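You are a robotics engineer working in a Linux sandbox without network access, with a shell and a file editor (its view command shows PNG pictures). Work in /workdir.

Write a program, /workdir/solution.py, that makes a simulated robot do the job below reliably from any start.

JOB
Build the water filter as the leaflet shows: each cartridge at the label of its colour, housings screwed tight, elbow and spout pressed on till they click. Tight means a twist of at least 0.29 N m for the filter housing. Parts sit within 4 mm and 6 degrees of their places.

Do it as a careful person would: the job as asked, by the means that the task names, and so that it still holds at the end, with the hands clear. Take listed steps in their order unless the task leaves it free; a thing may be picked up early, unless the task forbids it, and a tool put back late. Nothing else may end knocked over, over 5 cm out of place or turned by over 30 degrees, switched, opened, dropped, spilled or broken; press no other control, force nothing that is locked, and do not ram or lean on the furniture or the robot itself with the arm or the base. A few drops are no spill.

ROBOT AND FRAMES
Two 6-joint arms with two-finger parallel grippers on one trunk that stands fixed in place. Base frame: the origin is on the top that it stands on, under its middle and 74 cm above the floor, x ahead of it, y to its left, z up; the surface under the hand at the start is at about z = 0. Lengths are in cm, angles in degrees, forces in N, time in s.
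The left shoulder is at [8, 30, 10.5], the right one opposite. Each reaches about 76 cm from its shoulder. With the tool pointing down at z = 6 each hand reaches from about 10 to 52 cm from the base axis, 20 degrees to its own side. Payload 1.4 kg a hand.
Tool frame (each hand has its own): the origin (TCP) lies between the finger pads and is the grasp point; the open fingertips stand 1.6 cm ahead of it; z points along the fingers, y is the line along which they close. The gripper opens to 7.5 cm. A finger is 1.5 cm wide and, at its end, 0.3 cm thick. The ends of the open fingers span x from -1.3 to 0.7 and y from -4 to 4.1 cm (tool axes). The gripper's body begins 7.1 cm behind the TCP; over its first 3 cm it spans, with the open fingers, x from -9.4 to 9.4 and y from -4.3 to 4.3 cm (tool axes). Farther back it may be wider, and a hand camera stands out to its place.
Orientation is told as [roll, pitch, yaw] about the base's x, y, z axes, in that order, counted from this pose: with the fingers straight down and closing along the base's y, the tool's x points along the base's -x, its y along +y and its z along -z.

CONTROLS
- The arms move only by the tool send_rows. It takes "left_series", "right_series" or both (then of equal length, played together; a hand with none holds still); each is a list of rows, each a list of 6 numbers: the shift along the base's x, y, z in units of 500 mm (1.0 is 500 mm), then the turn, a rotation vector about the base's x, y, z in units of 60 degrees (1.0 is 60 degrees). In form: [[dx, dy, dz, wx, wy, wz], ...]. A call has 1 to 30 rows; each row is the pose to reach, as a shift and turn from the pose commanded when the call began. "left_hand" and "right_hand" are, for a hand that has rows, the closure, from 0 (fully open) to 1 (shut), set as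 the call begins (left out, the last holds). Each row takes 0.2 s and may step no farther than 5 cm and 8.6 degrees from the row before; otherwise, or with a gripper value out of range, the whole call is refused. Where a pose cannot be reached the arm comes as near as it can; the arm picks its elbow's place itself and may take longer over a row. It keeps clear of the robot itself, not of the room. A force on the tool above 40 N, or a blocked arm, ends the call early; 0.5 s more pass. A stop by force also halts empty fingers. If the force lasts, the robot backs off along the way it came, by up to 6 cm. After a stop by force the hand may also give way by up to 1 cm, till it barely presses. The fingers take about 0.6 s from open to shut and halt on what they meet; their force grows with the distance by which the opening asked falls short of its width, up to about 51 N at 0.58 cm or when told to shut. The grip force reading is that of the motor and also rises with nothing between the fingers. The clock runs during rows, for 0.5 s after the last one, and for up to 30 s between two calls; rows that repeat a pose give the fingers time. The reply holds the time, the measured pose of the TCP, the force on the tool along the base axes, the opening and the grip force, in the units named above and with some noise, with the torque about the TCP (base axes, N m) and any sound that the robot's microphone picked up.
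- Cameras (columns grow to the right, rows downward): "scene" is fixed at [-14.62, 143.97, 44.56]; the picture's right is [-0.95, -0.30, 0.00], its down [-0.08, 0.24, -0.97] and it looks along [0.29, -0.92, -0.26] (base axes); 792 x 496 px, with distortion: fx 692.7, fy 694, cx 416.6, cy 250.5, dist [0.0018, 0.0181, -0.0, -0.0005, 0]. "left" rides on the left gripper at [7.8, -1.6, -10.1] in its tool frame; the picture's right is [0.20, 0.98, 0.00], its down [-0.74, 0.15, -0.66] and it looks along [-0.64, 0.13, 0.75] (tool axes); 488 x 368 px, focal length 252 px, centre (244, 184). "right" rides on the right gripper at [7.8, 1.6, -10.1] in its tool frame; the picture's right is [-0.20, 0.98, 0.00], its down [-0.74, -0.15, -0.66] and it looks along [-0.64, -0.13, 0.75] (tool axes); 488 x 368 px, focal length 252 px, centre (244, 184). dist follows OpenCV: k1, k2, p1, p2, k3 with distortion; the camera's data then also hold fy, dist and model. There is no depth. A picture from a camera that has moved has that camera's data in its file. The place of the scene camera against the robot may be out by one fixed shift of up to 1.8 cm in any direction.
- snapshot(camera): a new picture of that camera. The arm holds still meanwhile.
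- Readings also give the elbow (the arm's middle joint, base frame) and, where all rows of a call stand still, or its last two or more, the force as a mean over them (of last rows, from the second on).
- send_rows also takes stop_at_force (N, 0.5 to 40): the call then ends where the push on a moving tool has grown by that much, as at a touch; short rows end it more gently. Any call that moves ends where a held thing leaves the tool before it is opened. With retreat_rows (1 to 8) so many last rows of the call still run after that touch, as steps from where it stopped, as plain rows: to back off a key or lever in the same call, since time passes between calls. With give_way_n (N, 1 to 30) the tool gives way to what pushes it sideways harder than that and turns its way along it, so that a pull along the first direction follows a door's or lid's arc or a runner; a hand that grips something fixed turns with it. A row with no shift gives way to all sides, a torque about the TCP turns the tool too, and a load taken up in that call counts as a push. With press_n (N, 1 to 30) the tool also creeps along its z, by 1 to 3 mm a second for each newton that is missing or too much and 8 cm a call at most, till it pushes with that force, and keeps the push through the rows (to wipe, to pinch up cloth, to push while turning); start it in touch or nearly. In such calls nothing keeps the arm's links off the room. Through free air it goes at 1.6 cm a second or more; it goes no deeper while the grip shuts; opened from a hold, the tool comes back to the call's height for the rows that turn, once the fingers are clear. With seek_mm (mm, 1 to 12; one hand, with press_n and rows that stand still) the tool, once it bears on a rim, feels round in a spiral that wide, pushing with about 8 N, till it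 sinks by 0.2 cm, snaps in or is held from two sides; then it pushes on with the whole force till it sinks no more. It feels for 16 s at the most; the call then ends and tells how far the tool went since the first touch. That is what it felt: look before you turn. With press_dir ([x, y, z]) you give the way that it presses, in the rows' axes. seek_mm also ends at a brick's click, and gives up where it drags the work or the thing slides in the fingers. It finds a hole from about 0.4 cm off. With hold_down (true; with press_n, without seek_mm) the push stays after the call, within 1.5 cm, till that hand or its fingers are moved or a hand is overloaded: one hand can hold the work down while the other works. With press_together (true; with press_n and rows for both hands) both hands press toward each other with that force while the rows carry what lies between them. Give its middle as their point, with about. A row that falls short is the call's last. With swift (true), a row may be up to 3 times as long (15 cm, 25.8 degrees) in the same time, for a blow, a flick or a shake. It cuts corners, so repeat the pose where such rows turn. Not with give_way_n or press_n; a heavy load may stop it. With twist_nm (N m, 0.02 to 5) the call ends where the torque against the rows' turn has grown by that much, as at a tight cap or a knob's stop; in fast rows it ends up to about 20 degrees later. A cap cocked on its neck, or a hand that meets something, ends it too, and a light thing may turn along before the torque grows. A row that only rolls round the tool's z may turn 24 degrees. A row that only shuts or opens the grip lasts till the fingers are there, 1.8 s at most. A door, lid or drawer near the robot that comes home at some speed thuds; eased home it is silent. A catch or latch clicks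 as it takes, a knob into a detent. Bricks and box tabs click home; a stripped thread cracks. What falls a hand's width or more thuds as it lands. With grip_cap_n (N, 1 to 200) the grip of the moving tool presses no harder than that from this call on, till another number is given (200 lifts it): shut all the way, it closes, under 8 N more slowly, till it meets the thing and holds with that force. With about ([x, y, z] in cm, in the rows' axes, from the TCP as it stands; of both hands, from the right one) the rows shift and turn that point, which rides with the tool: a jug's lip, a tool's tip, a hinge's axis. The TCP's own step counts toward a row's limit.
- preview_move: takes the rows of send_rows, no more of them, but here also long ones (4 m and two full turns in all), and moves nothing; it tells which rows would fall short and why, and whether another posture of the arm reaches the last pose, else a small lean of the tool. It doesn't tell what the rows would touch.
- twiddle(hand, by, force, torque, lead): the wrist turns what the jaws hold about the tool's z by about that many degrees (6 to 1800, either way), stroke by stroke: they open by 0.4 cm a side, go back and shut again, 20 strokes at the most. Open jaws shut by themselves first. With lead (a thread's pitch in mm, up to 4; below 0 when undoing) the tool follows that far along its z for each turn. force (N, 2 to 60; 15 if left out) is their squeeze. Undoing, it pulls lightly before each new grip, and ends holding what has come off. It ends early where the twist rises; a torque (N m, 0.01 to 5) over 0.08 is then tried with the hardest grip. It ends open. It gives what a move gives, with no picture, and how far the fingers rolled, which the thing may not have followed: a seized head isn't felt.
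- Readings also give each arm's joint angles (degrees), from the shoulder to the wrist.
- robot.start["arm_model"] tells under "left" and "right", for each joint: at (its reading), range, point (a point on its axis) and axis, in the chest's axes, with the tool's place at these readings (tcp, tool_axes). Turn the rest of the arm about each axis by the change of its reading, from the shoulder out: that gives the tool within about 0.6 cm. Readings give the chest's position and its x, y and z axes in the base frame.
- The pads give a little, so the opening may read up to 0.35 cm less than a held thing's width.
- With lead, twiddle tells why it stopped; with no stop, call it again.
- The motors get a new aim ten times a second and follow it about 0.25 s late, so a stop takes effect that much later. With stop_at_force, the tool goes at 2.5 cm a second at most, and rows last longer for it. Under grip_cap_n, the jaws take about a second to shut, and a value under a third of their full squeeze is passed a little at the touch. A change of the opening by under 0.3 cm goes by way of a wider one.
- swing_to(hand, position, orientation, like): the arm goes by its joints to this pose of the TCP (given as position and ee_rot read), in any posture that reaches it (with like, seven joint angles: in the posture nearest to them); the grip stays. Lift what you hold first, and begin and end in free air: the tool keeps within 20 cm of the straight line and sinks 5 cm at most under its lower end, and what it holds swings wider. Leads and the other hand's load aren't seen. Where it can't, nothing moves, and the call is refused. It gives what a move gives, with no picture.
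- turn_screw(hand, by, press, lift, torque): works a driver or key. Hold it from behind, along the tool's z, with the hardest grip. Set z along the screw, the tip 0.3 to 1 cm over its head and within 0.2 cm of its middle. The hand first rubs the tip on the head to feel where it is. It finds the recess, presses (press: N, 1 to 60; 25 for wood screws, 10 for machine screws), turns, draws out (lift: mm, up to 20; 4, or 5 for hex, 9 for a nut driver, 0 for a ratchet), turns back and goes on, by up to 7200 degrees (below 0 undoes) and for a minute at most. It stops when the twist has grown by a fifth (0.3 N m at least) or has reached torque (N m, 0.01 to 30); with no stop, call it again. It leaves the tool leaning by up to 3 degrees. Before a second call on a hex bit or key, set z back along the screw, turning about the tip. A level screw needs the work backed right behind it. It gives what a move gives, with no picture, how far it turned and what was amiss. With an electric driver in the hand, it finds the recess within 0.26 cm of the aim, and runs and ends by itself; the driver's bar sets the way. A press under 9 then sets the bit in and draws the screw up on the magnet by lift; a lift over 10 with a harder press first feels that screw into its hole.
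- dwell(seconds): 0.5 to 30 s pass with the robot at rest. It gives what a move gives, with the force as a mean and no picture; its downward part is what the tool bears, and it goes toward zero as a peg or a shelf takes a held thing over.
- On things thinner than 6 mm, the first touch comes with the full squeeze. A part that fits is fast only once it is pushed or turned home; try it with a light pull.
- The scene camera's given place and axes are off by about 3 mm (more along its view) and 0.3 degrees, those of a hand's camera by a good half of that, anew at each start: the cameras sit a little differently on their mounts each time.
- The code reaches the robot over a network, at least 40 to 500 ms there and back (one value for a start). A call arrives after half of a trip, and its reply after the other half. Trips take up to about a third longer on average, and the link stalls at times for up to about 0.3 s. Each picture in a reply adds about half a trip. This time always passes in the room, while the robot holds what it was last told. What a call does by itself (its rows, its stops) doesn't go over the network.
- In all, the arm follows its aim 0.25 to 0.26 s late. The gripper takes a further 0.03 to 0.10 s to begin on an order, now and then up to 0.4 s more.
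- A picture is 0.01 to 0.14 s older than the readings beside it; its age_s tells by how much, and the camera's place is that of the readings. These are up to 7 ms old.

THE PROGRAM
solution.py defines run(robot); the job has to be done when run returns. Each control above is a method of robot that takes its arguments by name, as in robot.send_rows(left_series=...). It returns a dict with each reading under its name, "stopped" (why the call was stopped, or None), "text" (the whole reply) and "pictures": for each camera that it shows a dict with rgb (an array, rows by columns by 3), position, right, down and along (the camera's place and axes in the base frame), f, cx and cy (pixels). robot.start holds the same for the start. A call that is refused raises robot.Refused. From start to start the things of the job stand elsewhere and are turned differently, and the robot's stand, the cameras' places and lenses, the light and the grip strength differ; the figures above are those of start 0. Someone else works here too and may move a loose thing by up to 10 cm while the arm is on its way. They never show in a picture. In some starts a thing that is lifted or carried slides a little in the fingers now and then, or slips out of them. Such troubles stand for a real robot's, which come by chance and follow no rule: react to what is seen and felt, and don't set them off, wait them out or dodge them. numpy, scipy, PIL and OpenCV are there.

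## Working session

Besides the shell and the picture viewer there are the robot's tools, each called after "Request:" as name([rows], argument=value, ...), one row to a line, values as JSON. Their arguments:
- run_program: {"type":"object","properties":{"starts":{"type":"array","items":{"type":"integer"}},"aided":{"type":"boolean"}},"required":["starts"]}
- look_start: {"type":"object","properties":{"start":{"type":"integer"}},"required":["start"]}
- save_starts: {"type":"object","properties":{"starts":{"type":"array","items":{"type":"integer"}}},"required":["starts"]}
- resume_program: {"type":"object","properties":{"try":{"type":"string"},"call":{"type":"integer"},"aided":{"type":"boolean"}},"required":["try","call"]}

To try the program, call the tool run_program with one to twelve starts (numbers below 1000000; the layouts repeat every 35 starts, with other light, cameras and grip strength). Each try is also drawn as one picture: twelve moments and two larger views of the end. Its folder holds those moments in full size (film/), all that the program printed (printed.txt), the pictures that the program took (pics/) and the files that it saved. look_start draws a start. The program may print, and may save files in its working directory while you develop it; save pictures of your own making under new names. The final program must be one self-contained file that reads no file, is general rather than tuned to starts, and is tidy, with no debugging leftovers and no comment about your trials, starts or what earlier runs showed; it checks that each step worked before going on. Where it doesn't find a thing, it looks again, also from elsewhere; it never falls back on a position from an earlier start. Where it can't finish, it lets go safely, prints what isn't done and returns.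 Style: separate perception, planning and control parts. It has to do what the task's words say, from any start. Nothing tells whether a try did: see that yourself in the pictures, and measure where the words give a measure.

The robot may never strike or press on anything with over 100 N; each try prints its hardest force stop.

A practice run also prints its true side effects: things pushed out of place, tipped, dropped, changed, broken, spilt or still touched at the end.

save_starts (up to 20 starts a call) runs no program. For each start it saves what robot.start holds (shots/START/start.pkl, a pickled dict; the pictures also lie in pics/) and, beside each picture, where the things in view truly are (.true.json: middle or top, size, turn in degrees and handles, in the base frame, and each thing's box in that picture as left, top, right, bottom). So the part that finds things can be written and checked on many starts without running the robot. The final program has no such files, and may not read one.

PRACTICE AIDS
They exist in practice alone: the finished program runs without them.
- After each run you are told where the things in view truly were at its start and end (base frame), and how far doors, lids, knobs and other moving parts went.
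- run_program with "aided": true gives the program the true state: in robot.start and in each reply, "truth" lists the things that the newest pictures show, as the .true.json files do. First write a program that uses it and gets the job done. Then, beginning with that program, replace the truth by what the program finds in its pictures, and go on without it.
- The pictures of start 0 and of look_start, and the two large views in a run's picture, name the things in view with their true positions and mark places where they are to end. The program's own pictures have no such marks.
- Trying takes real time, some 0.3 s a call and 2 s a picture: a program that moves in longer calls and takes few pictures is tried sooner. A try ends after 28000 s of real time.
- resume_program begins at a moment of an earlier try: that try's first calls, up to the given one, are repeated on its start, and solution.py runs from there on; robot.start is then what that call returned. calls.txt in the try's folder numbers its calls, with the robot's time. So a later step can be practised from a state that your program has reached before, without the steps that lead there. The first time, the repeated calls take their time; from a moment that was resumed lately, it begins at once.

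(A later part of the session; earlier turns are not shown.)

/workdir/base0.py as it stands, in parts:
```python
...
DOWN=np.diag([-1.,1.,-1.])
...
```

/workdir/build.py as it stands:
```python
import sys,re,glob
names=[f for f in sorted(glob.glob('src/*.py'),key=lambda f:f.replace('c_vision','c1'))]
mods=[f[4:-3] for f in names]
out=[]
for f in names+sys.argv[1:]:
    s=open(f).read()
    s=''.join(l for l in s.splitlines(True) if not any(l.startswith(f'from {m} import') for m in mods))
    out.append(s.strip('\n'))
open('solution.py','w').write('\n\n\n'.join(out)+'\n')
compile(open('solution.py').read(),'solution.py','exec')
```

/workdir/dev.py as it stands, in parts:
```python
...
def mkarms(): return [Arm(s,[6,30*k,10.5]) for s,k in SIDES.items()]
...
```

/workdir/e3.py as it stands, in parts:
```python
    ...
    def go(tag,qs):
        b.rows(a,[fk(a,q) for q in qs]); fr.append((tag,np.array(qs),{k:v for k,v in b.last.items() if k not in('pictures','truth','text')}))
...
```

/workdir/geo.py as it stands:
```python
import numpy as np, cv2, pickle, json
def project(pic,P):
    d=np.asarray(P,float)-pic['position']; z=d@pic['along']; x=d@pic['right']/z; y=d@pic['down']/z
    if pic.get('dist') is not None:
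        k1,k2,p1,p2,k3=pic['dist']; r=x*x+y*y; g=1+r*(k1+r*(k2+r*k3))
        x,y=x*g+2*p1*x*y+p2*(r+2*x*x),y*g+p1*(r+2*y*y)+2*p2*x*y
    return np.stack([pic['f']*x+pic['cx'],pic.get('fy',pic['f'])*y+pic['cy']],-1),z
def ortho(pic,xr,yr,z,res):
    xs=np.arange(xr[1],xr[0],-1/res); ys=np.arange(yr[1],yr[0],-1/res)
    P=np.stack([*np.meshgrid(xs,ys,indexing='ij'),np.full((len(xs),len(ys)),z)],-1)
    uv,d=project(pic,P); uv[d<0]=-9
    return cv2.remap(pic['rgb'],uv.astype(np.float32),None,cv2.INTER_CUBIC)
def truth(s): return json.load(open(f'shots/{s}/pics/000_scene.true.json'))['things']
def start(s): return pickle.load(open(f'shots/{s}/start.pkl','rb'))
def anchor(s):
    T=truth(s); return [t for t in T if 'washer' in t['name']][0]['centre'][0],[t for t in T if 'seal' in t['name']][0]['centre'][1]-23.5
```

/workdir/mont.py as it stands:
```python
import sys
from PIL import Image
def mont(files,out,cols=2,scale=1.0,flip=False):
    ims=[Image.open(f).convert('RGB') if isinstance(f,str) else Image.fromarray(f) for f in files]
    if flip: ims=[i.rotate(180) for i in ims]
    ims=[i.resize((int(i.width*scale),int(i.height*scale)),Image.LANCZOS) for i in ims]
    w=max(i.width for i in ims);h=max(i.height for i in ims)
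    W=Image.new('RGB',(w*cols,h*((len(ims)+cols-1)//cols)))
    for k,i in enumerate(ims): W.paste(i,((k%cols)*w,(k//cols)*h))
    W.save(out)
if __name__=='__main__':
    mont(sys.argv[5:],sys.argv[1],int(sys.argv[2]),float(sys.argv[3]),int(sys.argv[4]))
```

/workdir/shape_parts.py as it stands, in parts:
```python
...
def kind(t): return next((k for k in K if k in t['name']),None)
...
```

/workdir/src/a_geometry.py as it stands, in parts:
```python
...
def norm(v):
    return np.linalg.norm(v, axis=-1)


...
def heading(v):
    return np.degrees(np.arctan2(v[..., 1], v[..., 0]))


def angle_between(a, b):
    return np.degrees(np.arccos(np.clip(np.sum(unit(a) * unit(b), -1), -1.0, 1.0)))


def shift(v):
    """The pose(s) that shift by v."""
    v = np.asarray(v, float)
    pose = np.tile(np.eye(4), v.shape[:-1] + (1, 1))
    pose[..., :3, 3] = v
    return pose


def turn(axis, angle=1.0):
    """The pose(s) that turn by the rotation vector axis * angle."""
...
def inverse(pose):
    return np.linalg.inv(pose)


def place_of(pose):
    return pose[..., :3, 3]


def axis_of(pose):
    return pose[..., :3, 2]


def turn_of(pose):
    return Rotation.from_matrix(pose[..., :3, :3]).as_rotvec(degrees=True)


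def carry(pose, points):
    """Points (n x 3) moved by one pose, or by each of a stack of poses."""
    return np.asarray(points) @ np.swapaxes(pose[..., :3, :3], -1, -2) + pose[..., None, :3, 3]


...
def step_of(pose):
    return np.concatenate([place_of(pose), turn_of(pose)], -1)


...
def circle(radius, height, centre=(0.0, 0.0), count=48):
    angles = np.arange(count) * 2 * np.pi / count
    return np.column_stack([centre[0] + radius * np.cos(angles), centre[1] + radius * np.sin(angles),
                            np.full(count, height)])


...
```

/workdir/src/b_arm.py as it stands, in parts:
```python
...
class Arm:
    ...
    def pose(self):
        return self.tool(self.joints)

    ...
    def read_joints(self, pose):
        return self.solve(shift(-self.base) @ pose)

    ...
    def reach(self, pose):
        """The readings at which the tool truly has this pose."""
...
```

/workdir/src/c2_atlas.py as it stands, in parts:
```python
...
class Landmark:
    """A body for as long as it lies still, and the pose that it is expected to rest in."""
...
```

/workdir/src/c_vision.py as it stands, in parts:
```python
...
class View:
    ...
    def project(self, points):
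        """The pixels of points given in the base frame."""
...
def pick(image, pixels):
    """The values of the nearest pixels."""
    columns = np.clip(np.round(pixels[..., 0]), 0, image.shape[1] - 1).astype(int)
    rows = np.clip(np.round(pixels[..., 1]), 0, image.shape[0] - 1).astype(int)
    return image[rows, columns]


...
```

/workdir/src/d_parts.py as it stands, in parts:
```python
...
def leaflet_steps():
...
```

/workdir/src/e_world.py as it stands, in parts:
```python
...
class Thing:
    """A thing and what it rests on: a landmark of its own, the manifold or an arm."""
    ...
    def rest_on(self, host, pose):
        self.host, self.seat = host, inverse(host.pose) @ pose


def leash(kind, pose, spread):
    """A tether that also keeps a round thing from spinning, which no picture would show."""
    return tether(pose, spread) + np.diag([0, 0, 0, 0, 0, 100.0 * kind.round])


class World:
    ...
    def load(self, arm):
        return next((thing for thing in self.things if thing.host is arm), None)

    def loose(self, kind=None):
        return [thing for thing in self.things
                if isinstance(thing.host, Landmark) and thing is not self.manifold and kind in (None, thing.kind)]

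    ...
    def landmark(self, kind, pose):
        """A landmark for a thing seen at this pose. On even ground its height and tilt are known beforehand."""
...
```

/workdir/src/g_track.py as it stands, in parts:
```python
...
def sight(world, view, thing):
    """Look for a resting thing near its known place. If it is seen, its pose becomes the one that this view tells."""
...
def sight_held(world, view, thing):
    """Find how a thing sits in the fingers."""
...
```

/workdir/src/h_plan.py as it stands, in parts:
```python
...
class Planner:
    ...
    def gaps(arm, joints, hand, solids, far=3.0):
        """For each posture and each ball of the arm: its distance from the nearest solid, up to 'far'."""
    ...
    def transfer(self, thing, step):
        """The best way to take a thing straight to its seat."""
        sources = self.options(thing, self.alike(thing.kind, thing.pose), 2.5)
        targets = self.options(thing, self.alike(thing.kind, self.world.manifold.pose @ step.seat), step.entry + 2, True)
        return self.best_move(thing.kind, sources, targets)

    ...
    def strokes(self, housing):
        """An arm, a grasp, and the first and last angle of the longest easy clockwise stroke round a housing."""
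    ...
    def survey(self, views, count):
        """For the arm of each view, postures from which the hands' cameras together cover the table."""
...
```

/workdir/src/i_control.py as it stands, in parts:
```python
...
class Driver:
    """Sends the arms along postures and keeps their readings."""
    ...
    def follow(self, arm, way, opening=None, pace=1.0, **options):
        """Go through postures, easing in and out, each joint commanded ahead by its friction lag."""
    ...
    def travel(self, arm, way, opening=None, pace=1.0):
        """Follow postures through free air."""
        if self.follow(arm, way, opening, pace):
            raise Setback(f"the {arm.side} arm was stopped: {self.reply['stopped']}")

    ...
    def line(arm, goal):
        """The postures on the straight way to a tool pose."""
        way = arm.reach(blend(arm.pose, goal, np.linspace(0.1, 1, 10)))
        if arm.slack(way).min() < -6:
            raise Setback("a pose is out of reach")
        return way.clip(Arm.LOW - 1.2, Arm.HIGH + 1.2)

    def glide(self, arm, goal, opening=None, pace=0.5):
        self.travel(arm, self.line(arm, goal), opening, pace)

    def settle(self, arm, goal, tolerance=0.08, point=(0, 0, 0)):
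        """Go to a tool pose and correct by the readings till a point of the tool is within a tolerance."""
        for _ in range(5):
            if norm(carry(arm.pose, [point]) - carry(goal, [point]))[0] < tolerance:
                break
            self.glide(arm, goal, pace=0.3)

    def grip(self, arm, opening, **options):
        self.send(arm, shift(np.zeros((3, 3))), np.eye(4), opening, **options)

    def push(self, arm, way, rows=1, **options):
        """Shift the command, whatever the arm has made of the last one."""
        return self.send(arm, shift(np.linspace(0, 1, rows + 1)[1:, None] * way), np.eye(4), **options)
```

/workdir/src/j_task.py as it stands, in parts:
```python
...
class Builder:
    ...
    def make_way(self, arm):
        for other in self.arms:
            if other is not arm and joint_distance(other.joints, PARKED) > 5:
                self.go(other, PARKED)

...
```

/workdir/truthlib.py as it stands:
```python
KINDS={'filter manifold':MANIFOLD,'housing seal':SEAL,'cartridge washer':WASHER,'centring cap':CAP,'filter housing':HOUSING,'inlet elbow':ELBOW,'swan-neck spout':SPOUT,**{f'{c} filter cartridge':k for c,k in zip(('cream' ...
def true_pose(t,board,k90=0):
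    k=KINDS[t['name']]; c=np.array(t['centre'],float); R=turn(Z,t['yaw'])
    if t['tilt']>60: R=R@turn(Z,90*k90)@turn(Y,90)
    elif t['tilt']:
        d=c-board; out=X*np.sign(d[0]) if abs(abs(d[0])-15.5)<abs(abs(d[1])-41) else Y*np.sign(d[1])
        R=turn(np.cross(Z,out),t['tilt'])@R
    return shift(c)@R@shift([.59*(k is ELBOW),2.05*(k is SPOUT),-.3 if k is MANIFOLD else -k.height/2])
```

```bash
cd /workdir
cat > hook.py <<'E'
import pickle, time, traceback, os
np.set_printoptions(precision=2, suppress=True, linewidth=200)
LOG = open('log.txt', 'w')
def log(*a):
    print(*a, file=LOG, flush=True)

class Tap:
    def __init__(self, robot, n=0):
        self._r = robot; self.start = robot.start; self.Refused = robot.Refused; self.n = n
        self.truth = robot.start.get('truth', []); self.alltruth = list(self.truth)
        self.f = open('replies.pkl', 'wb'); pickle.dump(('start', {}, robot.start), self.f)
    def __getattr__(self, name):
        def call(**k):
            self.n += 1
            try: r = getattr(self._r, name)(**k)
            except self.Refused as e:
                log(f'#{self.n} REFUSED', name, e); pickle.dump((name, k, str(e)), self.f); raise
            rr = dict(r)
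            if r.get('pictures'):
                rr['pictures'] = {c: {**p, 'rgb': cv2.imencode('.png', p['rgb'], [cv2.IMWRITE_PNG_COMPRESSION, 1])[1]} for c, p in r['pictures'].items()}
                self.truth = r.get('truth', []); self.alltruth += self.truth
            pickle.dump((name, k, rr), self.f); self.f.flush()
            if name != 'snapshot':
                s = k.get('hand') or ('left' if 'left_series' in k else 'right')
                extra = [l for l in r['text'].split('\n') if not l.startswith(('time', 'left_', 'right_', 'chest', 'left joints', 'right joints'))]
                log(f"#{self.n} t{r['time']:.0f} {name[:4]} {s[0]} n{len(k.get(s+'_series',[]))}", {a: b for a, b in k.items() if 'series' not in a} or '',
                    r[s+'_position'], 'F', r[s+'_ft_force'], 'T', r[s+'_ft_torque'], 'w', r[s+'_width'], r[s+'_gripper_force'], ' | '.join(extra))
            else: log(f'#{self.n} snap', k['camera'])
            return r
        return call

def true_of(truth, kind, near):
    T = [t for t in truth if KINDS.get(t['name']) is kind]
    return min(T, key=lambda t: norm(np.array(t['centre']) - near)) if T else None

OVER = []
def overlay(view, fit, tag, crop=90):
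    im = cv2.resize(view.rgb.clip(0, 255).astype(np.uint8), None, fx=2, fy=2, interpolation=cv2.INTER_CUBIC) if not hasattr(view, 'im') else view.im
    if fit.traces:
        v, t = fit.traces[0]; ok = (np.abs(t.gaps(v, fit.pose)) < 1) & (t.strengths > .3)
        for u, o in zip(view.project(carry(fit.pose, t.points)), ok):
            cv2.circle(im, (int(round(u[0] * 2 + .5)), int(round(u[1] * 2 + .5))), 1, (0, 255, 0) if o else (255, 0, 255), -1)
    view.im = im
    os.makedirs('ov', exist_ok=True)
    cv2.imwrite(f'ov/{TAP.n:04d}.jpg', im[::-1, ::-1, ::-1])

_refit = refit
def refit(world, view, thing, pose, *a, **k):
    fit = _refit(world, view, thing, pose, *a, **k)
    mid = place_of(fit.pose @ shift([-.59 * (thing.kind is ELBOW), -2.05 * (thing.kind is SPOUT), .3 if thing.kind is MANIFOLD else thing.kind.height / 2]))
    t = true_of(TAP.truth, thing.kind, mid)
    log(f'   fit {thing.kind.name} sup {fit.support:.2f} n {fit.count:.0f} moved', place_of(fit.pose - pose), f'turn {norm(turn_of(fit.pose @ inverse(pose))):.1f} tilt {angle_between(axis_of(fit.pose), Z):.1f} at', mid,
        *(['err', mid - t['centre'], 'ttilt', t['tilt'], 'tyaw', t['yaw'], t.get('foot_top_z')] if t else []))
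    overlay(view, fit, thing.kind.name)
    return fit

KIND_LIST = [BOARD, MANIFOLD, SEAL, WASHER, CAP, HOUSING, ELBOW, SPOUT, *CARTRIDGES]
class Pk(pickle.Pickler):
    def persistent_id(self, o):
        if isinstance(o, Kind): return ('k', o.name)
        if isinstance(o, type) and globals().get(o.__name__) is o and o.__name__ != 'Rotation': return ('c', o.__name__)
class Un(pickle.Unpickler):
    def persistent_load(self, p):
        return globals()[p[1]] if p[0] == 'c' else next(k for k in KIND_LIST if k.name == p[1])

class Dev(Builder):
    def __init__(self, robot, state=None):
        global TAP
        st = Un(open(state, 'rb')).load() if state else None
        TAP = Tap(robot, st['n'] if st else 0)
        if st:
            self.robot = TAP; self.world = st['world']; self.arms = self.world.arms
            self.planner = Planner(self.world); self.planner.uncharted = []
            self.driver = Driver(TAP, self.arms); self.driver.lead = st['lead']
        else:
            Builder.__init__(self, TAP)
    def save(self, tag):
        log(f'=== SAVE {tag} call {TAP.n} cpu {time.process_time():.0f}')
        Pk(open(f'state_{TAP.n}.pkl', 'wb')).dump(dict(n=TAP.n, world=self.world, lead=self.driver.lead))
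    def detect_true(self, views):
        W = self.world
        for t in TAP.alltruth:
            k = KINDS.get(t['name'])
            if k:
                p = true_pose(t, place_of(W.board.pose))
                if all(norm(place_of(p - o.pose)) > 1 for o in W.things):
                    W.things.append(Thing(k, W.landmark(k, p)))
                    if k is MANIFOLD: W.manifold = W.things[-1]
        log('things', len(W.things))
E
cat > exp1.py <<'E'
def place(self, thing, step, move, seat):
    arm, grasp, driver, world = move.arm, move.grasp, self.driver, self.world
    def tool_at(height):
        return world.manifold.pose @ shift(Z * height) @ seat @ inverse(thing.seat)
    def rel(): return step_of(inverse(world.manifold.pose @ step.seat) @ thing.pose)[:3]
    self.go(arm, arm.reach(tool_at(step.entry + 2)))
    for height in (step.entry + 0.9, step.entry + 0.3, None):
        view = self.view(arm)
        sight_held(world, view, thing); sight(world, view, world.manifold)
        log('  rel', rel())
        if height: driver.settle(arm, tool_at(height), 0.06, place_of(thing.seat))
    if norm(rel()[:2]) > 0.07: driver.settle(arm, tool_at(step.entry + 0.2), 0.06, place_of(thing.seat))
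    h = step.entry + 0.3
    low = grasp.drop - (0.8 if thing.kind in (CAP, HOUSING) else 0)
    while h > low + 0.01:
        h = max(low, h - (2.0 if 4.5 < h < step.entry - 1.5 else 0.5))
        st = driver.follow(arm, driver.line(arm, tool_at(h)), pace=0.3, stop_at_force=15)
        log(f'  down h {h:.2f} rel', rel())
        if st or rel()[2] > h + 0.3: break
    view = self.view(arm); sight_held(world, view, thing); log('  rel', rel())
    self.save('down ' + thing.kind.name)
    if thing.kind in (ELBOW, SPOUT):
        for f in (8, 15, 22, 30):
            driver.push(arm, np.zeros(3), 6, press_n=f, press_dir=[0, 0, -1]); log('  pressed rel', rel())
            if 'click' in driver.reply['text']: break
        view = self.view(arm); sight_held(world, view, thing); log('  rel', rel())
        driver.glide(arm, shift(Z * .05) @ arm.pose)
    driver.grip(arm, grasp.opening)
    thing.host, thing.seat = Landmark(thing.pose, thing.pose, leash(thing.kind, thing.pose, [.5, .5, .5, 3, 3, 5])), np.eye(4)
    driver.glide(arm, arm.pose @ shift(-Z * grasp.standoff))
    view = self.view(arm)
    fit = refit(world, view, thing, thing.pose, thing.host.stiffness, 1.0)
    thing.rest_on(world.manifold, fit.pose); log('  placed rel', rel())

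def screw(self, thing):
    driver, world = self.driver, self.world
    arm, grasp, first, last = self.planner.strokes(thing)
    log('strokes', arm.side, first, last, angle_between(axis_of(grasp.pose), -Z))
    self.make_way(arm)
    tool = lambda a: thing.pose @ turn(Z, a) @ grasp.pose
    self.go(arm, arm.reach(tool(first) @ shift(-Z * 4)), grasp.opening)
    driver.settle(arm, tool(first))
    for k in range(6):
        self.save('stroke')
        driver.grip(arm, 0.0, grip_cap_n=200)
        a = first; st = None
        while a > last and not st:
            b = max(last, a - 35)
            dz = shift(Z * (arm.pose[2, 3] - tool(a)[2, 3]))
            st = driver.follow(arm, arm.reach(dz @ tool(np.linspace(a, b, 8)[1:])), twist_nm=0.45, press_n=3, press_dir=[0, 0, -1]); a = b
            log('   z', arm.pose[2, 3].round(2), 'angle', heading((inverse(thing.pose) @ arm.pose @ inverse(grasp.pose))[:, 0]).round(1))
        driver.grip(arm, grasp.width + 1)
        view = self.view(arm); fit = refit(world, view, thing, thing.pose, leash(HOUSING, thing.pose, [.3, .3, .5, 1, 1, 1]), 1.0)
        self.view(); log('  truth', true_of(TAP.truth, MANIFOLD, thing.middle), true_of(TAP.truth, HOUSING, thing.middle))
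        if st: break
        driver.travel(arm, arm.reach(tool(np.linspace(last, first, 20))))
    driver.glide(arm, arm.pose @ shift(-Z * 4), grasp.opening)

def run(robot):
    Dev.detect = Dev.detect_true
    B = Dev(robot)
    try:
        B.survey(); B.save('survey')
        S = leaflet_steps(); col = int(B.world.manifold.pose[1, 3]) % 3
        for st in S[col:15:3] + S[15:]:
          try:
            log('=====', st.kind.name)
            m, th = min(((B.planner.transfer(t, st), t) for t in B.world.loose(st.kind)), key=lambda x: x[0].cost)
            log('move', m.arm.side, angle_between(axis_of(m.grasp.pose), -Z), m.cost)
            if m.cost > 99: continue
            seat = inverse(B.world.manifold.pose) @ m.target
            B.pick(th, m); B.save('picked')
            place(B, th, st, m, seat); B.save('placed')
            if st.kind is HOUSING:
                th.seat = shift([st.seat[0, 3], 0, th.seat[2, 3]]); screw(B, th); B.save('screwed')
          except Setback as e:
            log('SETBACK', e); print(e); break
    except Exception:
        log(traceback.format_exc()); print(traceback.format_exc()[-600:])
E
python build.py truthlib.py hook.py exp1.py
```

```text
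(no output)
```

Request:
run_program(starts=[8,19,12], aided=true)

```text
start 8: the program ran to its end; ended at 95 s after 47 calls; force stops 0; side effects: purifier seal0 is still touched; picture: runs/006_start8/film.png
truly, at the start (base frame, cm): filter manifold middle [33.5, 16.0, 4.1], turned -90.0 degrees; housing seal middle [25.5, 39.5, 1.7], turned -90.0 degrees; cartridge washer middle [45.0, 23.5, 1.6], turned -90.0 degrees; cream filter cartridge middle [41.0, 48.3, 4.7], turned -46.0 degrees; centring cap middle [22.7, 11.5, 1.6], turned -44.0 degrees; housing seal middle [35.0, 39.5, 1.7], turned -90.0 degrees; cartridge washer middle [45.0, 16.0, 1.6], turned -90.0 degrees; black filter cartridge middle [55.8, 41.1, 4.0], turned 74.0 degrees; centring cap middle [6.9, -9.8, 0.9], turned 121.0 degrees; housing seal middle [44.5, 39.5, 1.7], turned -90.0 degrees; cartridge washer middle [45.0, 8.5, 1.6], turned -90.0 degrees; orange filter cartridge middle [28.3, 63.5, 4.0], turned 87.0 degrees; centring cap middle [50.1, -20.7, 1.6], turned 170.0 degrees; filter housing middle [21.1, -7.3, 6.4], turned 107.0 degrees; filter housing middle [33.9, -20.0, 6.4], turned 70.0 degrees; filter housing middle [49.8, -12.9, 6.4], turned -124.0 degrees
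truly, at the end (base frame, cm): filter manifold middle [33.5, 16.0, 4.1], turned -90.0 degrees; housing seal middle [25.4, 39.4, 4.0], turned -90.0 degrees; cream filter cartridge middle [41.0, 48.3, 4.7], turned -46.0 degrees; centring cap middle [22.7, 11.5, 1.6], turned -44.0 degrees; housing seal middle [35.0, 39.5, 1.7], turned -90.0 degrees; black filter cartridge middle [55.8, 41.1, 4.0], turned 74.0 degrees; centring cap middle [6.9, -9.8, 0.9], turned 121.0 degrees; housing seal middle [44.5, 39.5, 1.7], turned -90.0 degrees; orange filter cartridge middle [28.3, 63.5, 4.0], turned 87.0 degrees; centring cap middle [50.1, -20.7, 1.6], turned 170.0 degrees; filter housing middle [21.1, -7.3, 6.4], turned 107.0 degrees; filter housing middle [33.9, -20.0, 6.4], turned 70.0 degrees; filter housing middle [49.8, -12.9, 6.4], turned -124.0 degrees; inlet elbow middle [42.5, 28.9, 2.4], turned -46.0 degrees; swan-neck spout middle [44.7, -3.7, 7.1], turned 71.0 degrees; grey drying board middle [35.5, 16.0, 0.7], turned -90.0 degrees
the seal isn't in the fingers

start 19: the program ran to its end; ended at 83 s after 43 calls; force stops 0; side effects: purifier seal0 is still touched; picture: runs/006_start19/film.png
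truly, at the start (base frame, cm): filter manifold middle [33.5, 11.0, 4.1], turned -90.0 degrees; housing seal middle [25.5, 34.5, 1.7], turned -90.0 degrees; cartridge washer middle [45.0, 18.5, 1.6], turned -90.0 degrees; cream filter cartridge middle [37.3, 41.7, 4.7], turned 70.0 degrees; centring cap middle [10.5, -3.0, 0.9], turned -38.0 degrees; housing seal middle [35.0, 34.5, 1.7], turned -90.0 degrees; cartridge washer middle [45.0, 11.0, 1.6], turned -90.0 degrees; black filter cartridge middle [47.2, 42.7, 4.7], turned -173.0 degrees; centring cap middle [22.4, 2.8, 1.6], turned 144.0 degrees; housing seal middle [44.5, 34.5, 1.7], turned -90.0 degrees; cartridge washer middle [45.0, 3.5, 1.6], turned -90.0 degrees; orange filter cartridge middle [30.9, 49.3, 4.7], turned -172.0 degrees; centring cap middle [42.4, -27.2, 1.6], turned 165.0 degrees; filter housing middle [20.5, -20.2, 6.4], turned 20.0 degrees; filter housing middle [32.5, -25.4, 6.4], turned -145.0 degrees; filter housing middle [47.2, -19.1, 6.4], turned 167.0 degrees
truly, at the end (base frame, cm): filter manifold middle [33.5, 11.0, 4.1], turned -90.0 degrees; housing seal middle [25.5, 34.4, 4.2], turned -90.0 degrees; cream filter cartridge middle [37.3, 41.7, 4.7], turned 70.0 degrees; centring cap middle [10.5, -3.0, 0.9], turned -38.0 degrees; housing seal middle [35.0, 34.5, 1.7], turned -90.0 degrees; black filter cartridge middle [47.2, 42.7, 4.7], turned -173.0 degrees; centring cap middle [22.4, 2.8, 1.6], turned 144.0 degrees; housing seal middle [44.5, 34.5, 1.7], turned -90.0 degrees; cartridge washer middle [45.0, 3.5, 1.6], turned -90.0 degrees; orange filter cartridge middle [30.9, 49.3, 4.7], turned -172.0 degrees; centring cap middle [42.4, -27.2, 1.6], turned 165.0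 degrees; filter housing middle [20.5, -20.2, 6.4], turned 20.0 degrees; filter housing middle [32.5, -25.4, 6.4], turned -145.0 degrees; filter housing middle [47.2, -19.1, 6.4], turned 167.0 degrees; inlet elbow middle [50.5, 26.1, 2.4], turned -95.0 degrees; swan-neck spout middle [47.9, -9.7, 7.1], turned 145.0 degrees
the seal isn't in the fingers

start 12: the program ran to its end; ended at 90 s after 45 calls; force stops 0; side effects: purifier seal0 is still touched; picture: runs/006_start12/film.png
truly, at the start (base frame, cm): filter manifold middle [33.5, -14.0, 4.1], turned -90.0 degrees; housing seal middle [25.5, 9.5, 1.7], turned -90.0 degrees; cartridge washer middle [45.0, -6.5, 1.6], turned -90.0 degrees; cream filter cartridge middle [40.9, 26.3, 4.7], turned 86.0 degrees; centring cap middle [24.3, -30.3, 1.6], turned 176.0 degrees; housing seal middle [35.0, 9.5, 1.7], turned -90.0 degrees; cartridge washer middle [45.0, -14.0, 1.6], turned -90.0 degrees; black filter cartridge middle [50.8, 20.4, 4.7], turned -18.0 degrees; centring cap middle [18.2, -12.0, 1.3], turned -82.0 degrees; housing seal middle [44.5, 9.5, 1.7], turned -90.0 degrees; cartridge washer middle [45.0, -21.5, 1.6], turned -90.0 degrees; orange filter cartridge middle [32.8, 24.8, 4.7], turned 56.0 degrees; centring cap middle [10.4, -45.5, 0.9], turned -12.0 degrees; filter housing middle [25.7, -53.5, 6.4], turned 20.0 degrees; filter housing middle [30.3, -43.5, 6.4], turned 175.0 degrees; filter housing middle [48.1, -49.0, 6.4], turned 43.0 degrees
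truly, at the end (base frame, cm): filter manifold middle [33.5, -14.0, 4.1], turned -90.0 degrees; housing seal middle [25.5, 9.4, 1.7], turned -86.0 degrees; cartridge washer middle [45.0, -6.5, 1.6], turned -90.0 degrees; cream filter cartridge middle [40.9, 26.3, 4.7], turned 86.0 degrees; centring cap middle [24.3, -30.3, 1.6], turned 176.0 degrees; housing seal middle [35.0, 9.5, 1.7], turned -90.0 degrees; cartridge washer middle [45.0, -14.0, 1.6], turned -90.0 degrees; black filter cartridge middle [50.8, 20.4, 4.7], turned -18.0 degrees; centring cap middle [18.2, -12.0, 1.3], turned -82.0 degrees; housing seal middle [44.5, 9.5, 1.7], turned -90.0 degrees; cartridge washer middle [45.0, -21.5, 1.6], turned -90.0 degrees; orange filter cartridge middle [32.8, 24.8, 4.7], turned 56.0 degrees; centring cap middle [10.4, -45.5, 0.9], turned -12.0 degrees; filter housing middle [25.7, -53.5, 6.4], turned 21.0 degrees; filter housing middle [30.3, -43.5, 6.4], turned 175.0 degrees; filter housing middle [48.1, -49.0, 6.4], turned 43.0 degrees
the seal isn't in the fingers
```

```bash
cd /workdir && for s in 8 19 12; do sed -n '/things/,$p' runs/006_start$s/log.txt | cut -c1-190; done; python mont.py v/a.png 3 0.6 0 $(for s in 8 19 12; do ls runs/006_start$s/ov/* | tail -3; done)
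```

```text
things 16
=== SAVE survey call 33 cpu 4
===== seal
move left 0.0 0.6363957375195676
#34 t73 send r n14  [28.18, -27.78, 26.03] F [0.9, 1.9, 3.8] T [-0.08, 0.07, 0.07] w 0.2 0.0 
#35 t76 send r n13  [15.58, -29.84, 23.41] F [1.6, 2.0, -0.4] T [0.04, -0.12, -0.09] w 0.2 0.1 
#36 t79 send l n12 {'left_hand': 0.013333333333333308} [25.7, 39.55, 7.59] F [-1.0, 0.7, 2.6] T [0.03, 0.07, -0.04] w 7.39 0.2 
#37 snap left
   fit seal sup 0.91 n 88 moved [0.08 0.04 0.08] turn 0.8 tilt 0.8 at [25.71 39.73  1.86] err [0.21 0.23 0.16] ttilt 0 tyaw -90.0 [1.4, 1.9]
#38 t82 send l n6  [26.17, 39.52, 4.16] F [0.0, -0.4, 1.1] T [0.01, 0.02, -0.02] w 7.39 0.1 
#39 snap left
   fit seal sup 0.92 n 88 moved [-0.03  0.   -0.07] turn 0.4 tilt 0.8 at [25.61 39.69  1.76] err [0.11 0.19 0.06] ttilt 0 tyaw -90.0 [1.4, 1.9]
#40 t84 send l n4  [25.99, 39.38, 2.77] F [1.1, -0.2, 1.6] T [0.03, 0.03, -0.01] w 7.39 0.0 
#41 t85 send l n1  [25.83, 39.32, 2.8] F [-2.7, -1.1, -0.2] T [0.0, -0.01, -0.02] w 7.39 0.1 
#42 t86 send l n1  [26.28, 39.59, 2.82] F [1.0, 0.3, -1.0] T [0.01, 0.03, 0.02] w 7.39 0.1 
#43 t87 send l n1  [25.91, 39.47, 2.89] F [1.5, 0.4, -0.1] T [0.0, -0.06, 0.01] w 7.39 0.0 
#44 t88 send l n1  [26.11, 39.48, 2.84] F [4.7, 0.6, -0.7] T [0.02, 0.03, 0.02] w 7.39 0.1 
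#45 snap left
   fit seal sup 0.88 n 84 moved [-0.01 -0.01 -0.07] turn 0.2 tilt 0.7 at [25.62 39.68  1.74] err [0.12 0.18 0.04] ttilt 0 tyaw -90.0 [1.4, 1.9]
#46 t93 send l n3 {'grip_cap_n': 15, 'left_hand': 1.0} [26.04, 39.45, 2.91] F [1.4, -0.8, 2.7] T [0.04, -0.06, -0.02] w 2.68 10.2 
#47 t95 send l n5  [25.94, 39.29, 5.23] F [-1.0, -0.3, -2.3] T [0.04, -0.04, -0.04] w 2.68 9.6 
SETBACK the seal isn't in the fingers
things 16
=== SAVE survey call 33 cpu 4
===== seal
move left 0.0 0.6832268731653364
#34 t69 send r n16  [15.47, -29.94, 23.66] F [-0.1, -1.8, 1.5] T [0.02, 0.05, 0.07] w 0.24 0.1 
#35 t72 send l n12 {'left_hand': 0.013333333333333308} [25.63, 34.44, 7.24] F [0.6, 0.9, 3.0] T [0.05, 0.06, -0.04] w 7.47 0.0 
#36 snap left
   fit seal sup 0.93 n 89 moved [ 0.08 -0.08  0.16] turn 0.1 tilt 0.1 at [25.29 34.41  1.84] err [-0.21 -0.09  0.14] ttilt 0 tyaw -90.0 [1.4, 1.9]
#37 t74 send l n6  [25.5, 34.25, 3.6] F [0.2, 1.3, 0.2] T [0.04, 0.01, -0.04] w 7.47 0.0 
#38 snap left
   fit seal sup 0.89 n 86 moved [ 0.02 -0.05  0.11] turn 0.2 tilt 0.1 at [25.25 34.43  1.81] err [-0.25 -0.07  0.11] ttilt 0 tyaw -90.0 [1.4, 1.9]
#39 t76 send l n4  [25.82, 34.35, 2.68] F [0.1, 1.1, 2.1] T [-0.01, 0.0, 0.06] w 7.47 0.0 
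#40 t76 send l n1  [25.67, 34.26, 2.64] F [2.1, 2.2, 0.7] T [0.02, -0.03, -0.07] w 7.47 0.0 
#41 snap left
   fit seal sup 0.84 n 81 moved [-0.04 -0.03  0.06] turn 0.2 tilt 0.1 at [25.2  34.45  1.77] err [-0.3  -0.05  0.07] ttilt 0 tyaw -90.0 [1.4, 1.9]
#42 t81 send l n3 {'grip_cap_n': 15, 'left_hand': 1.0} [25.61, 34.17, 2.57] F [2.1, 0.6, 0.1] T [0.0, 0.0, -0.02] w 2.67 9.8 
#43 t83 send l n5  [25.57, 34.15, 5.11] F [-0.6, 0.0, -2.5] T [0.04, -0.03, -0.01] w 2.67 10.2 
SETBACK the seal isn't in the fingers
things 17
=== SAVE survey call 32 cpu 4
===== seal
move right 0.0 0.8752991141994462
#33 t72 send r n15 {'right_hand': 0.013333333333333308} [17.39, -4.65, 21.59] F [-0.8, -3.1, -2.8] T [-0.02, -0.03, -0.06] w 7.37 0.0 
#34 t76 send r n15 {'right_hand': 0.013333333333333308} [25.6, 8.94, 7.86] F [3.2, 8.3, 1.7] T [-0.08, -0.01, -0.02] w 7.37 0.1 
#35 snap right
   fit seal sup 0.93 n 89 moved [-0.11  0.02 -0.18] turn 0.1 tilt 0.2 at [25.63  9.44  1.5 ] err [ 0.13 -0.06 -0.2 ] ttilt 0 tyaw -90.0 [1.4, 1.9]
#36 t79 send r n7  [25.52, 8.86, 4.2] F [2.0, 4.1, -0.3] T [-0.02, 0.05, 0.04] w 7.37 0.1 
#37 snap right
   fit seal sup 0.89 n 85 moved [-0.04  0.05 -0.07] turn 0.2 tilt 0.3 at [25.7   9.47  1.6 ] err [ 0.2  -0.03 -0.1 ] ttilt 0 tyaw -90.0 [1.4, 1.9]
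#38 t80 send r n4  [25.39, 9.0, 3.25] F [0.3, 1.2, 1.0] T [-0.04, 0.03, -0.04] w 7.37 0.0 
#39 t81 send r n1  [25.4, 8.86, 2.9] F [-1.0, -4.7, -1.7] T [0.03, 0.03, 0.02] w 7.37 0.1 
#40 t82 send r n1  [25.6, 9.08, 2.95] F [-0.2, -0.7, 0.1] T [0.01, -0.01, -0.02] w 7.37 0.0 
#41 t83 send r n1  [25.29, 8.72, 2.9] F [-0.6, -0.2, -0.1] T [0.01, -0.02, 0.01] w 7.37 0.0 
#42 t84 send r n1  [25.52, 9.01, 2.87] F [-0.4, -0.1, -0.9] T [-0.02, -0.02, 0.01] w 7.37 0.1 
#43 snap right
   fit seal sup 0.80 n 77 moved [ 0.1  -0.03 -0.08] turn 0.2 tilt 0.4 at [25.83  9.39  1.59] err [ 0.33 -0.11 -0.11] ttilt 0 tyaw -90.0 [1.4, 1.9]
#44 t88 send r n3 {'grip_cap_n': 15, 'right_hand': 1.0} [25.46, 8.91, 2.98] F [0.1, 0.6, 0.3] T [0.01, 0.07, 0.18] w 3.23 10.6 
#45 t90 send r n5  [25.44, 8.85, 3.39] F [-1.8, -7.5, -7.1] T [-0.12, -0.08, 0.16] w 3.05 11.9 
SETBACK the seal isn't in the fingers
```

View /workdir/v/a.png

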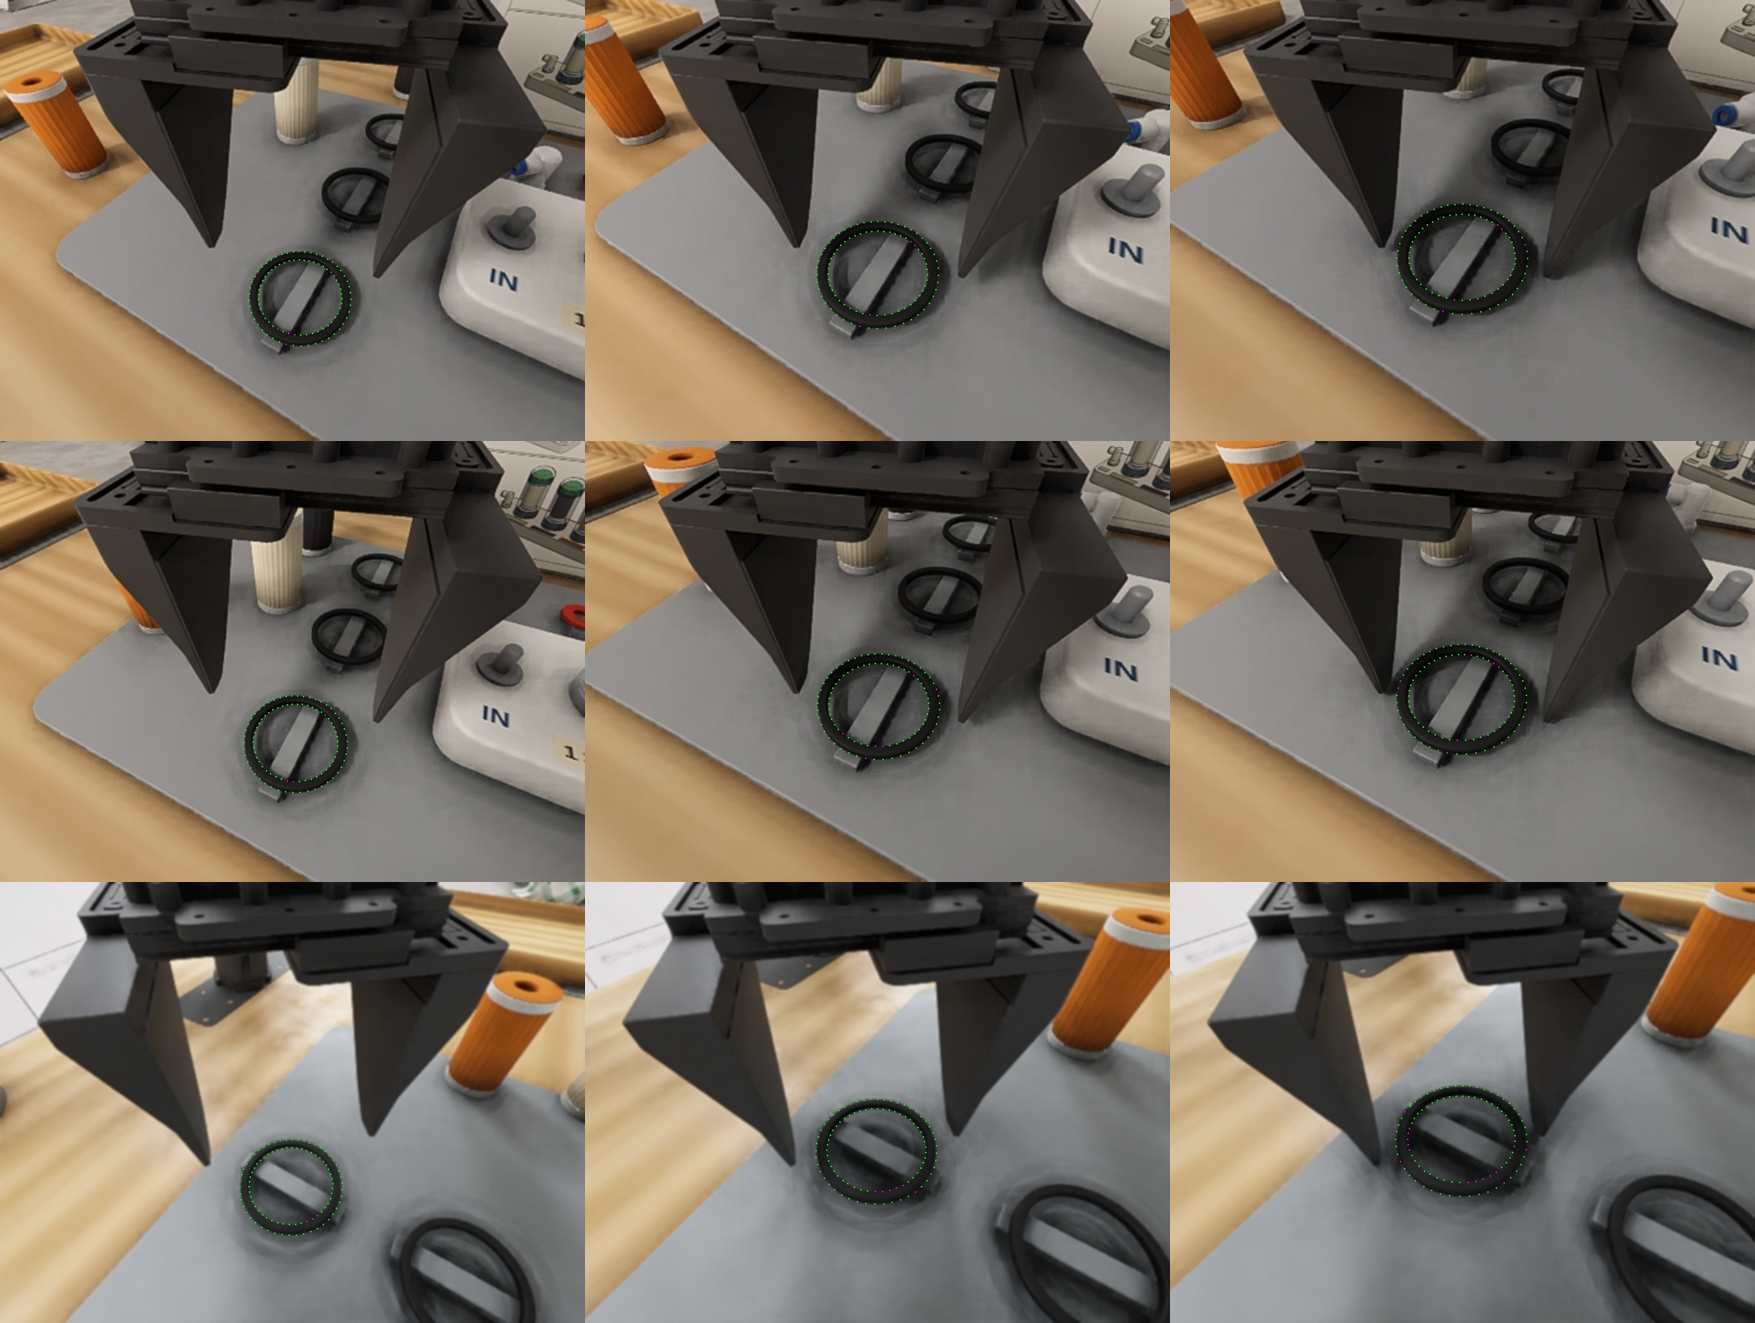

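```bash
cd /workdir && cat > rep.py <<'E'
from dev import *
def load(d):
    out=[]
    with open(d+'/replies.pkl','rb') as f:
        while True:
            try: out.append(pickle.load(f))
            except EOFError: return out
def rpose(r,s):
    P=shift(r[s+'_position']); P[:3,:3]=Rotation.from_euler('xyz',r[s+'_ee_rot'],degrees=True).as_matrix(); return P@DOWN
def track(R):
    A={a.side:a for a in mkarms()}; cmd={s:rpose(R[0][2],s) for s in A}; o=[]
    for i,(n,k,r) in enumerate(R):
        if n!='send_rows' or isinstance(r,str): continue
        for s in A:
            if s+'_series' in k:
                row=np.array(k[s+'_series'][-1]); c=turn(row[3:]*60)@cmd[s]; c[:3,3]=cmd[s][:3,3]+row[:3]*50; cmd[s]=c
                o.append((i,s,len(k[s+'_series']),A[s].read_joints(c),A[s].read_joints(rpose(r,s)),k,r))
        if r['stopped']: cmd={s:rpose(r,s) for s in A}
    return o
if __name__=='__main__':
    for d in sys.argv[2:]:
        last={}
        for i,s,n,c,q,k,r in track(load(d)):
            if s in last and i>=int(sys.argv[1]): print(i,s[0],n,'dcmd',c-last[s][0],'dq',q-last[s][1],'lag',c-q)
            last[s]=c,q
E
python rep.py 30 runs/006_start8 runs/006_start12 runs/006_start19; ls runs/006_start8/film; python - <<'E'
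from PIL import Image
im=Image.open('/workdir/runs/006_start8/film.png'); print(im.size); im.crop((0,im.height*0.55,im.width,im.height)).save('/workdir/v/a.png')
E
```

```text
30 r 16 dcmd [ -13.75  -18.99   21.35    1.78    0.36 -109.45] dq [ -13.9   -18.67   20.52    1.55    0.66 -109.53] lag [-0.02 -0.45  0.66  0.08 -0.1  -0.18]
32 r 8 dcmd [ 42.05  -0.8    1.39  -1.45 -20.77  -0.32] dq [ 41.88  -1.45   2.56  -1.62 -20.26  -0.62] lag [ 0.15  0.2  -0.51  0.25 -0.61  0.12]
34 r 14 dcmd [-32.68 -16.07   9.47  -1.14   7.63  54.41] dq [-32.58 -15.73   8.48  -0.37   6.9   54.05] lag [ 0.05 -0.15  0.48 -0.52  0.12  0.48]
35 r 13 dcmd [-21.87 -33.75  15.46   1.54  11.18  58.51] dq [-21.35 -33.78  15.88   0.58  10.79  59.4 ] lag [-0.47 -0.12  0.06  0.45  0.51 -0.41]
36 l 12 dcmd [ 30.66  55.3    6.06 -19.34  -5.5    8.18] dq [ 32.74  54.26   6.53 -19.05  -5.97  10.09] lag [ 0.15  0.6  -0.01  0.19 -0.49  0.07]
38 l 6 dcmd [ 0.09  3.08  5.55 -8.47 -0.94 -0.81] dq [ 0.1   3.47  4.68 -7.69 -0.87 -0.29] lag [ 0.14  0.21  0.86 -0.59 -0.56 -0.44]
40 l 4 dcmd [ 0.16  0.55  2.6  -3.43 -0.23  0.87] dq [ 0.22  0.28  3.03 -3.75 -0.54  0.32] lag [ 0.07  0.47  0.43 -0.27 -0.25  0.1 ]
41 l 1 dcmd [-0.26  0.25 -1.14  0.85  0.87 -0.23] dq [-0.21  0.16 -0.14  0.55  0.35 -0.02] lag [ 0.03  0.55 -0.57  0.02  0.27 -0.11]
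42 l 1 dcmd [ 0.34  0.08 -0.27 -0.75 -0.15 -0.17] dq [ 0.26  0.23 -0.46 -0.66 -0.17 -0.14] lag [ 0.11  0.41 -0.38 -0.07  0.29 -0.14]
43 l 1 dcmd [-0.46 -0.59  0.75  0.95  0.25  0.37] dq [-0.23  0.05 -0.05  0.97  0.48  0.07] lag [-0.13 -0.23  0.42 -0.08  0.06  0.16]
44 l 1 dcmd [ 0.44 -0.59  0.4  -1.06 -0.91  0.03] dq [ 0.26 -0.28  0.29 -0.75 -0.66  0.16] lag [ 0.05 -0.55  0.53 -0.39 -0.18  0.02]
46 l 3 dcmd [0. 0. 0. 0. 0. 0.] dq [ 0.06 -0.5   0.3  -0.08 -0.13  0.26] lag [-0.   -0.05  0.23 -0.31 -0.06 -0.23]
47 l 5 dcmd [-0.06 -1.99 -4.7   6.51  0.   -0.06] dq [-0.25 -1.91 -3.6   5.8   0.03 -0.15] lag [ 0.18 -0.13 -0.87  0.39 -0.08 -0.15]
31 r 14 dcmd [ 81.75  -1.71  -0.29  -0.77 -20.05  -1.97] dq [ 81.63  -1.99   0.04  -0.57 -19.95  -2.03] lag [-0.14  0.25 -0.17 -0.42  0.05 -0.03]
33 r 15 dcmd [  6.73  48.91 -40.11   1.16  -0.51 -88.89] dq [  6.51  48.73 -39.61   0.65  -0.49 -88.46] lag [ 0.09  0.43 -0.67  0.09  0.03 -0.46]
34 r 15 dcmd [  5.18  41.63 -27.39  -1.59   1.4  -83.02] dq [  5.11  42.66 -27.72  -1.77   1.48 -83.32] lag [ 0.16 -0.61 -0.34  0.27 -0.04 -0.16]
36 r 7 dcmd [ 0.39 -0.98 10.59 -9.78 -1.27  1.11] dq [ 0.42 -0.91 10.04 -9.38 -1.03  0.73] lag [ 0.13 -0.67  0.2  -0.13 -0.28  0.22]
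38 r 4 dcmd [ 0.01  1.29  1.93 -2.27  0.91 -0.49] dq [ 0.03  0.04  1.99 -2.31  0.53 -0.17] lag [ 0.11  0.58  0.15 -0.1   0.1  -0.11]
39 r 1 dcmd [-0.1   0.47 -0.45  0.24 -0.71  0.18] dq [ 0.03  0.59 -0.12  0.25 -0.3   0.03] lag [-0.02  0.46 -0.19 -0.11 -0.31  0.04]
40 r 1 dcmd [-0.23 -0.49  0.02 -0.37  0.48  0.04] dq [-0.17 -0.05 -0.11 -0.56  0.07  0.03] lag [-0.08  0.01 -0.07  0.09  0.1   0.05]
41 r 1 dcmd [ 0.35 -0.31  0.44  0.89  0.18 -0.08] dq [ 0.17 -0.01  0.22  0.87  0.11 -0.03] lag [ 0.11 -0.28  0.15  0.11  0.17  0.01]
42 r 1 dcmd [-0.21 -0.25 -0.42 -1.02 -0.26  0.06] dq [-0.14 -0.02  0.03 -0.9  -0.02  0.06] lag [ 0.04 -0.5  -0.3  -0.01 -0.07  0.01]
44 r 3 dcmd [0. 0. 0. 0. 0. 0.] dq [ 0.07 -0.06 -0.12  0.53 -0.04 -0.63] lag [-0.03 -0.45 -0.18 -0.54 -0.03  0.64]
45 r 5 dcmd [-0.07 -0.38 -5.51  5.96  0.   -0.07] dq [-0.05  1.51 -3.45  3.59  0.24 -1.14] lag [-0.05 -2.34 -2.24  1.83 -0.27  1.71]
30 r 8 dcmd [ 14.56  41.53 -36.48   1.05  -0.91   0.1 ] dq [ 14.74  41.07 -35.83   0.28  -0.51   0.54] lag [-0.12  0.28 -0.4   0.53 -0.16 -0.25]
32 r 8 dcmd [ 41.95  19.39 -22.43  -0.19 -19.97  -0.61] dq [ 41.52  19.12 -22.3    0.31 -19.72  -0.86] lag [ 0.31  0.55 -0.52  0.03 -0.41  0.  ]
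34 r 16 dcmd [ -69.72  -70.4    48.31   -0.52   -1.09 -108.05] dq [ -68.7   -69.69   47.52   -0.45   -1.84 -107.76] lag [-0.71 -0.16  0.27 -0.03  0.35 -0.29]
35 l 12 dcmd [ 23.72  53.41   9.81 -19.36  -8.15   7.08] dq [ 25.78  52.62   9.34 -19.16  -9.45   8.64] lag [ 0.35  0.53  0.24 -0.07 -0.12  0.1 ]
37 l 6 dcmd [-0.57  2.05  6.55 -9.02 -0.14 -1.01] dq [-0.25  2.24  6.52 -8.68 -0.03 -0.75] lag [ 0.03  0.34  0.27 -0.4  -0.23 -0.16]
39 l 4 dcmd [-0.01  0.74  1.54 -2.79 -0.08  0.9 ] dq [ 0.02  0.89  1.22 -2.81 -0.08  0.52] lag [-0.    0.19  0.59 -0.39 -0.23  0.22]
40 l 1 dcmd [-0.03 -0.57  0.31  0.07  0.05 -0.82] dq [-0.04 -0.13  0.28  0.05 -0.01 -0.44] lag [ 0.01 -0.25  0.62 -0.36 -0.16 -0.16]
42 l 3 dcmd [0. 0. 0. 0. 0. 0.] dq [-0.11  0.09  0.13 -0.03 -0.01 -0.41] lag [ 0.12 -0.34  0.49 -0.34 -0.15  0.24]
43 l 5 dcmd [-0.02 -2.54 -4.72  6.61 -0.   -0.02] dq [ 0.06 -2.17 -4.03  6.3  -0.1  -0.04] lag [ 0.04 -0.71 -0.19 -0.03 -0.05  0.27]
00_0s.png
01_6s.png
02_18s.png
03_26s.png
04_31s.png
05_45s.png
06_52s.png
07_67s.png
08_73s.png
09_79s.png
10_93s.png
11_95s.png
(1280, 1000)
```

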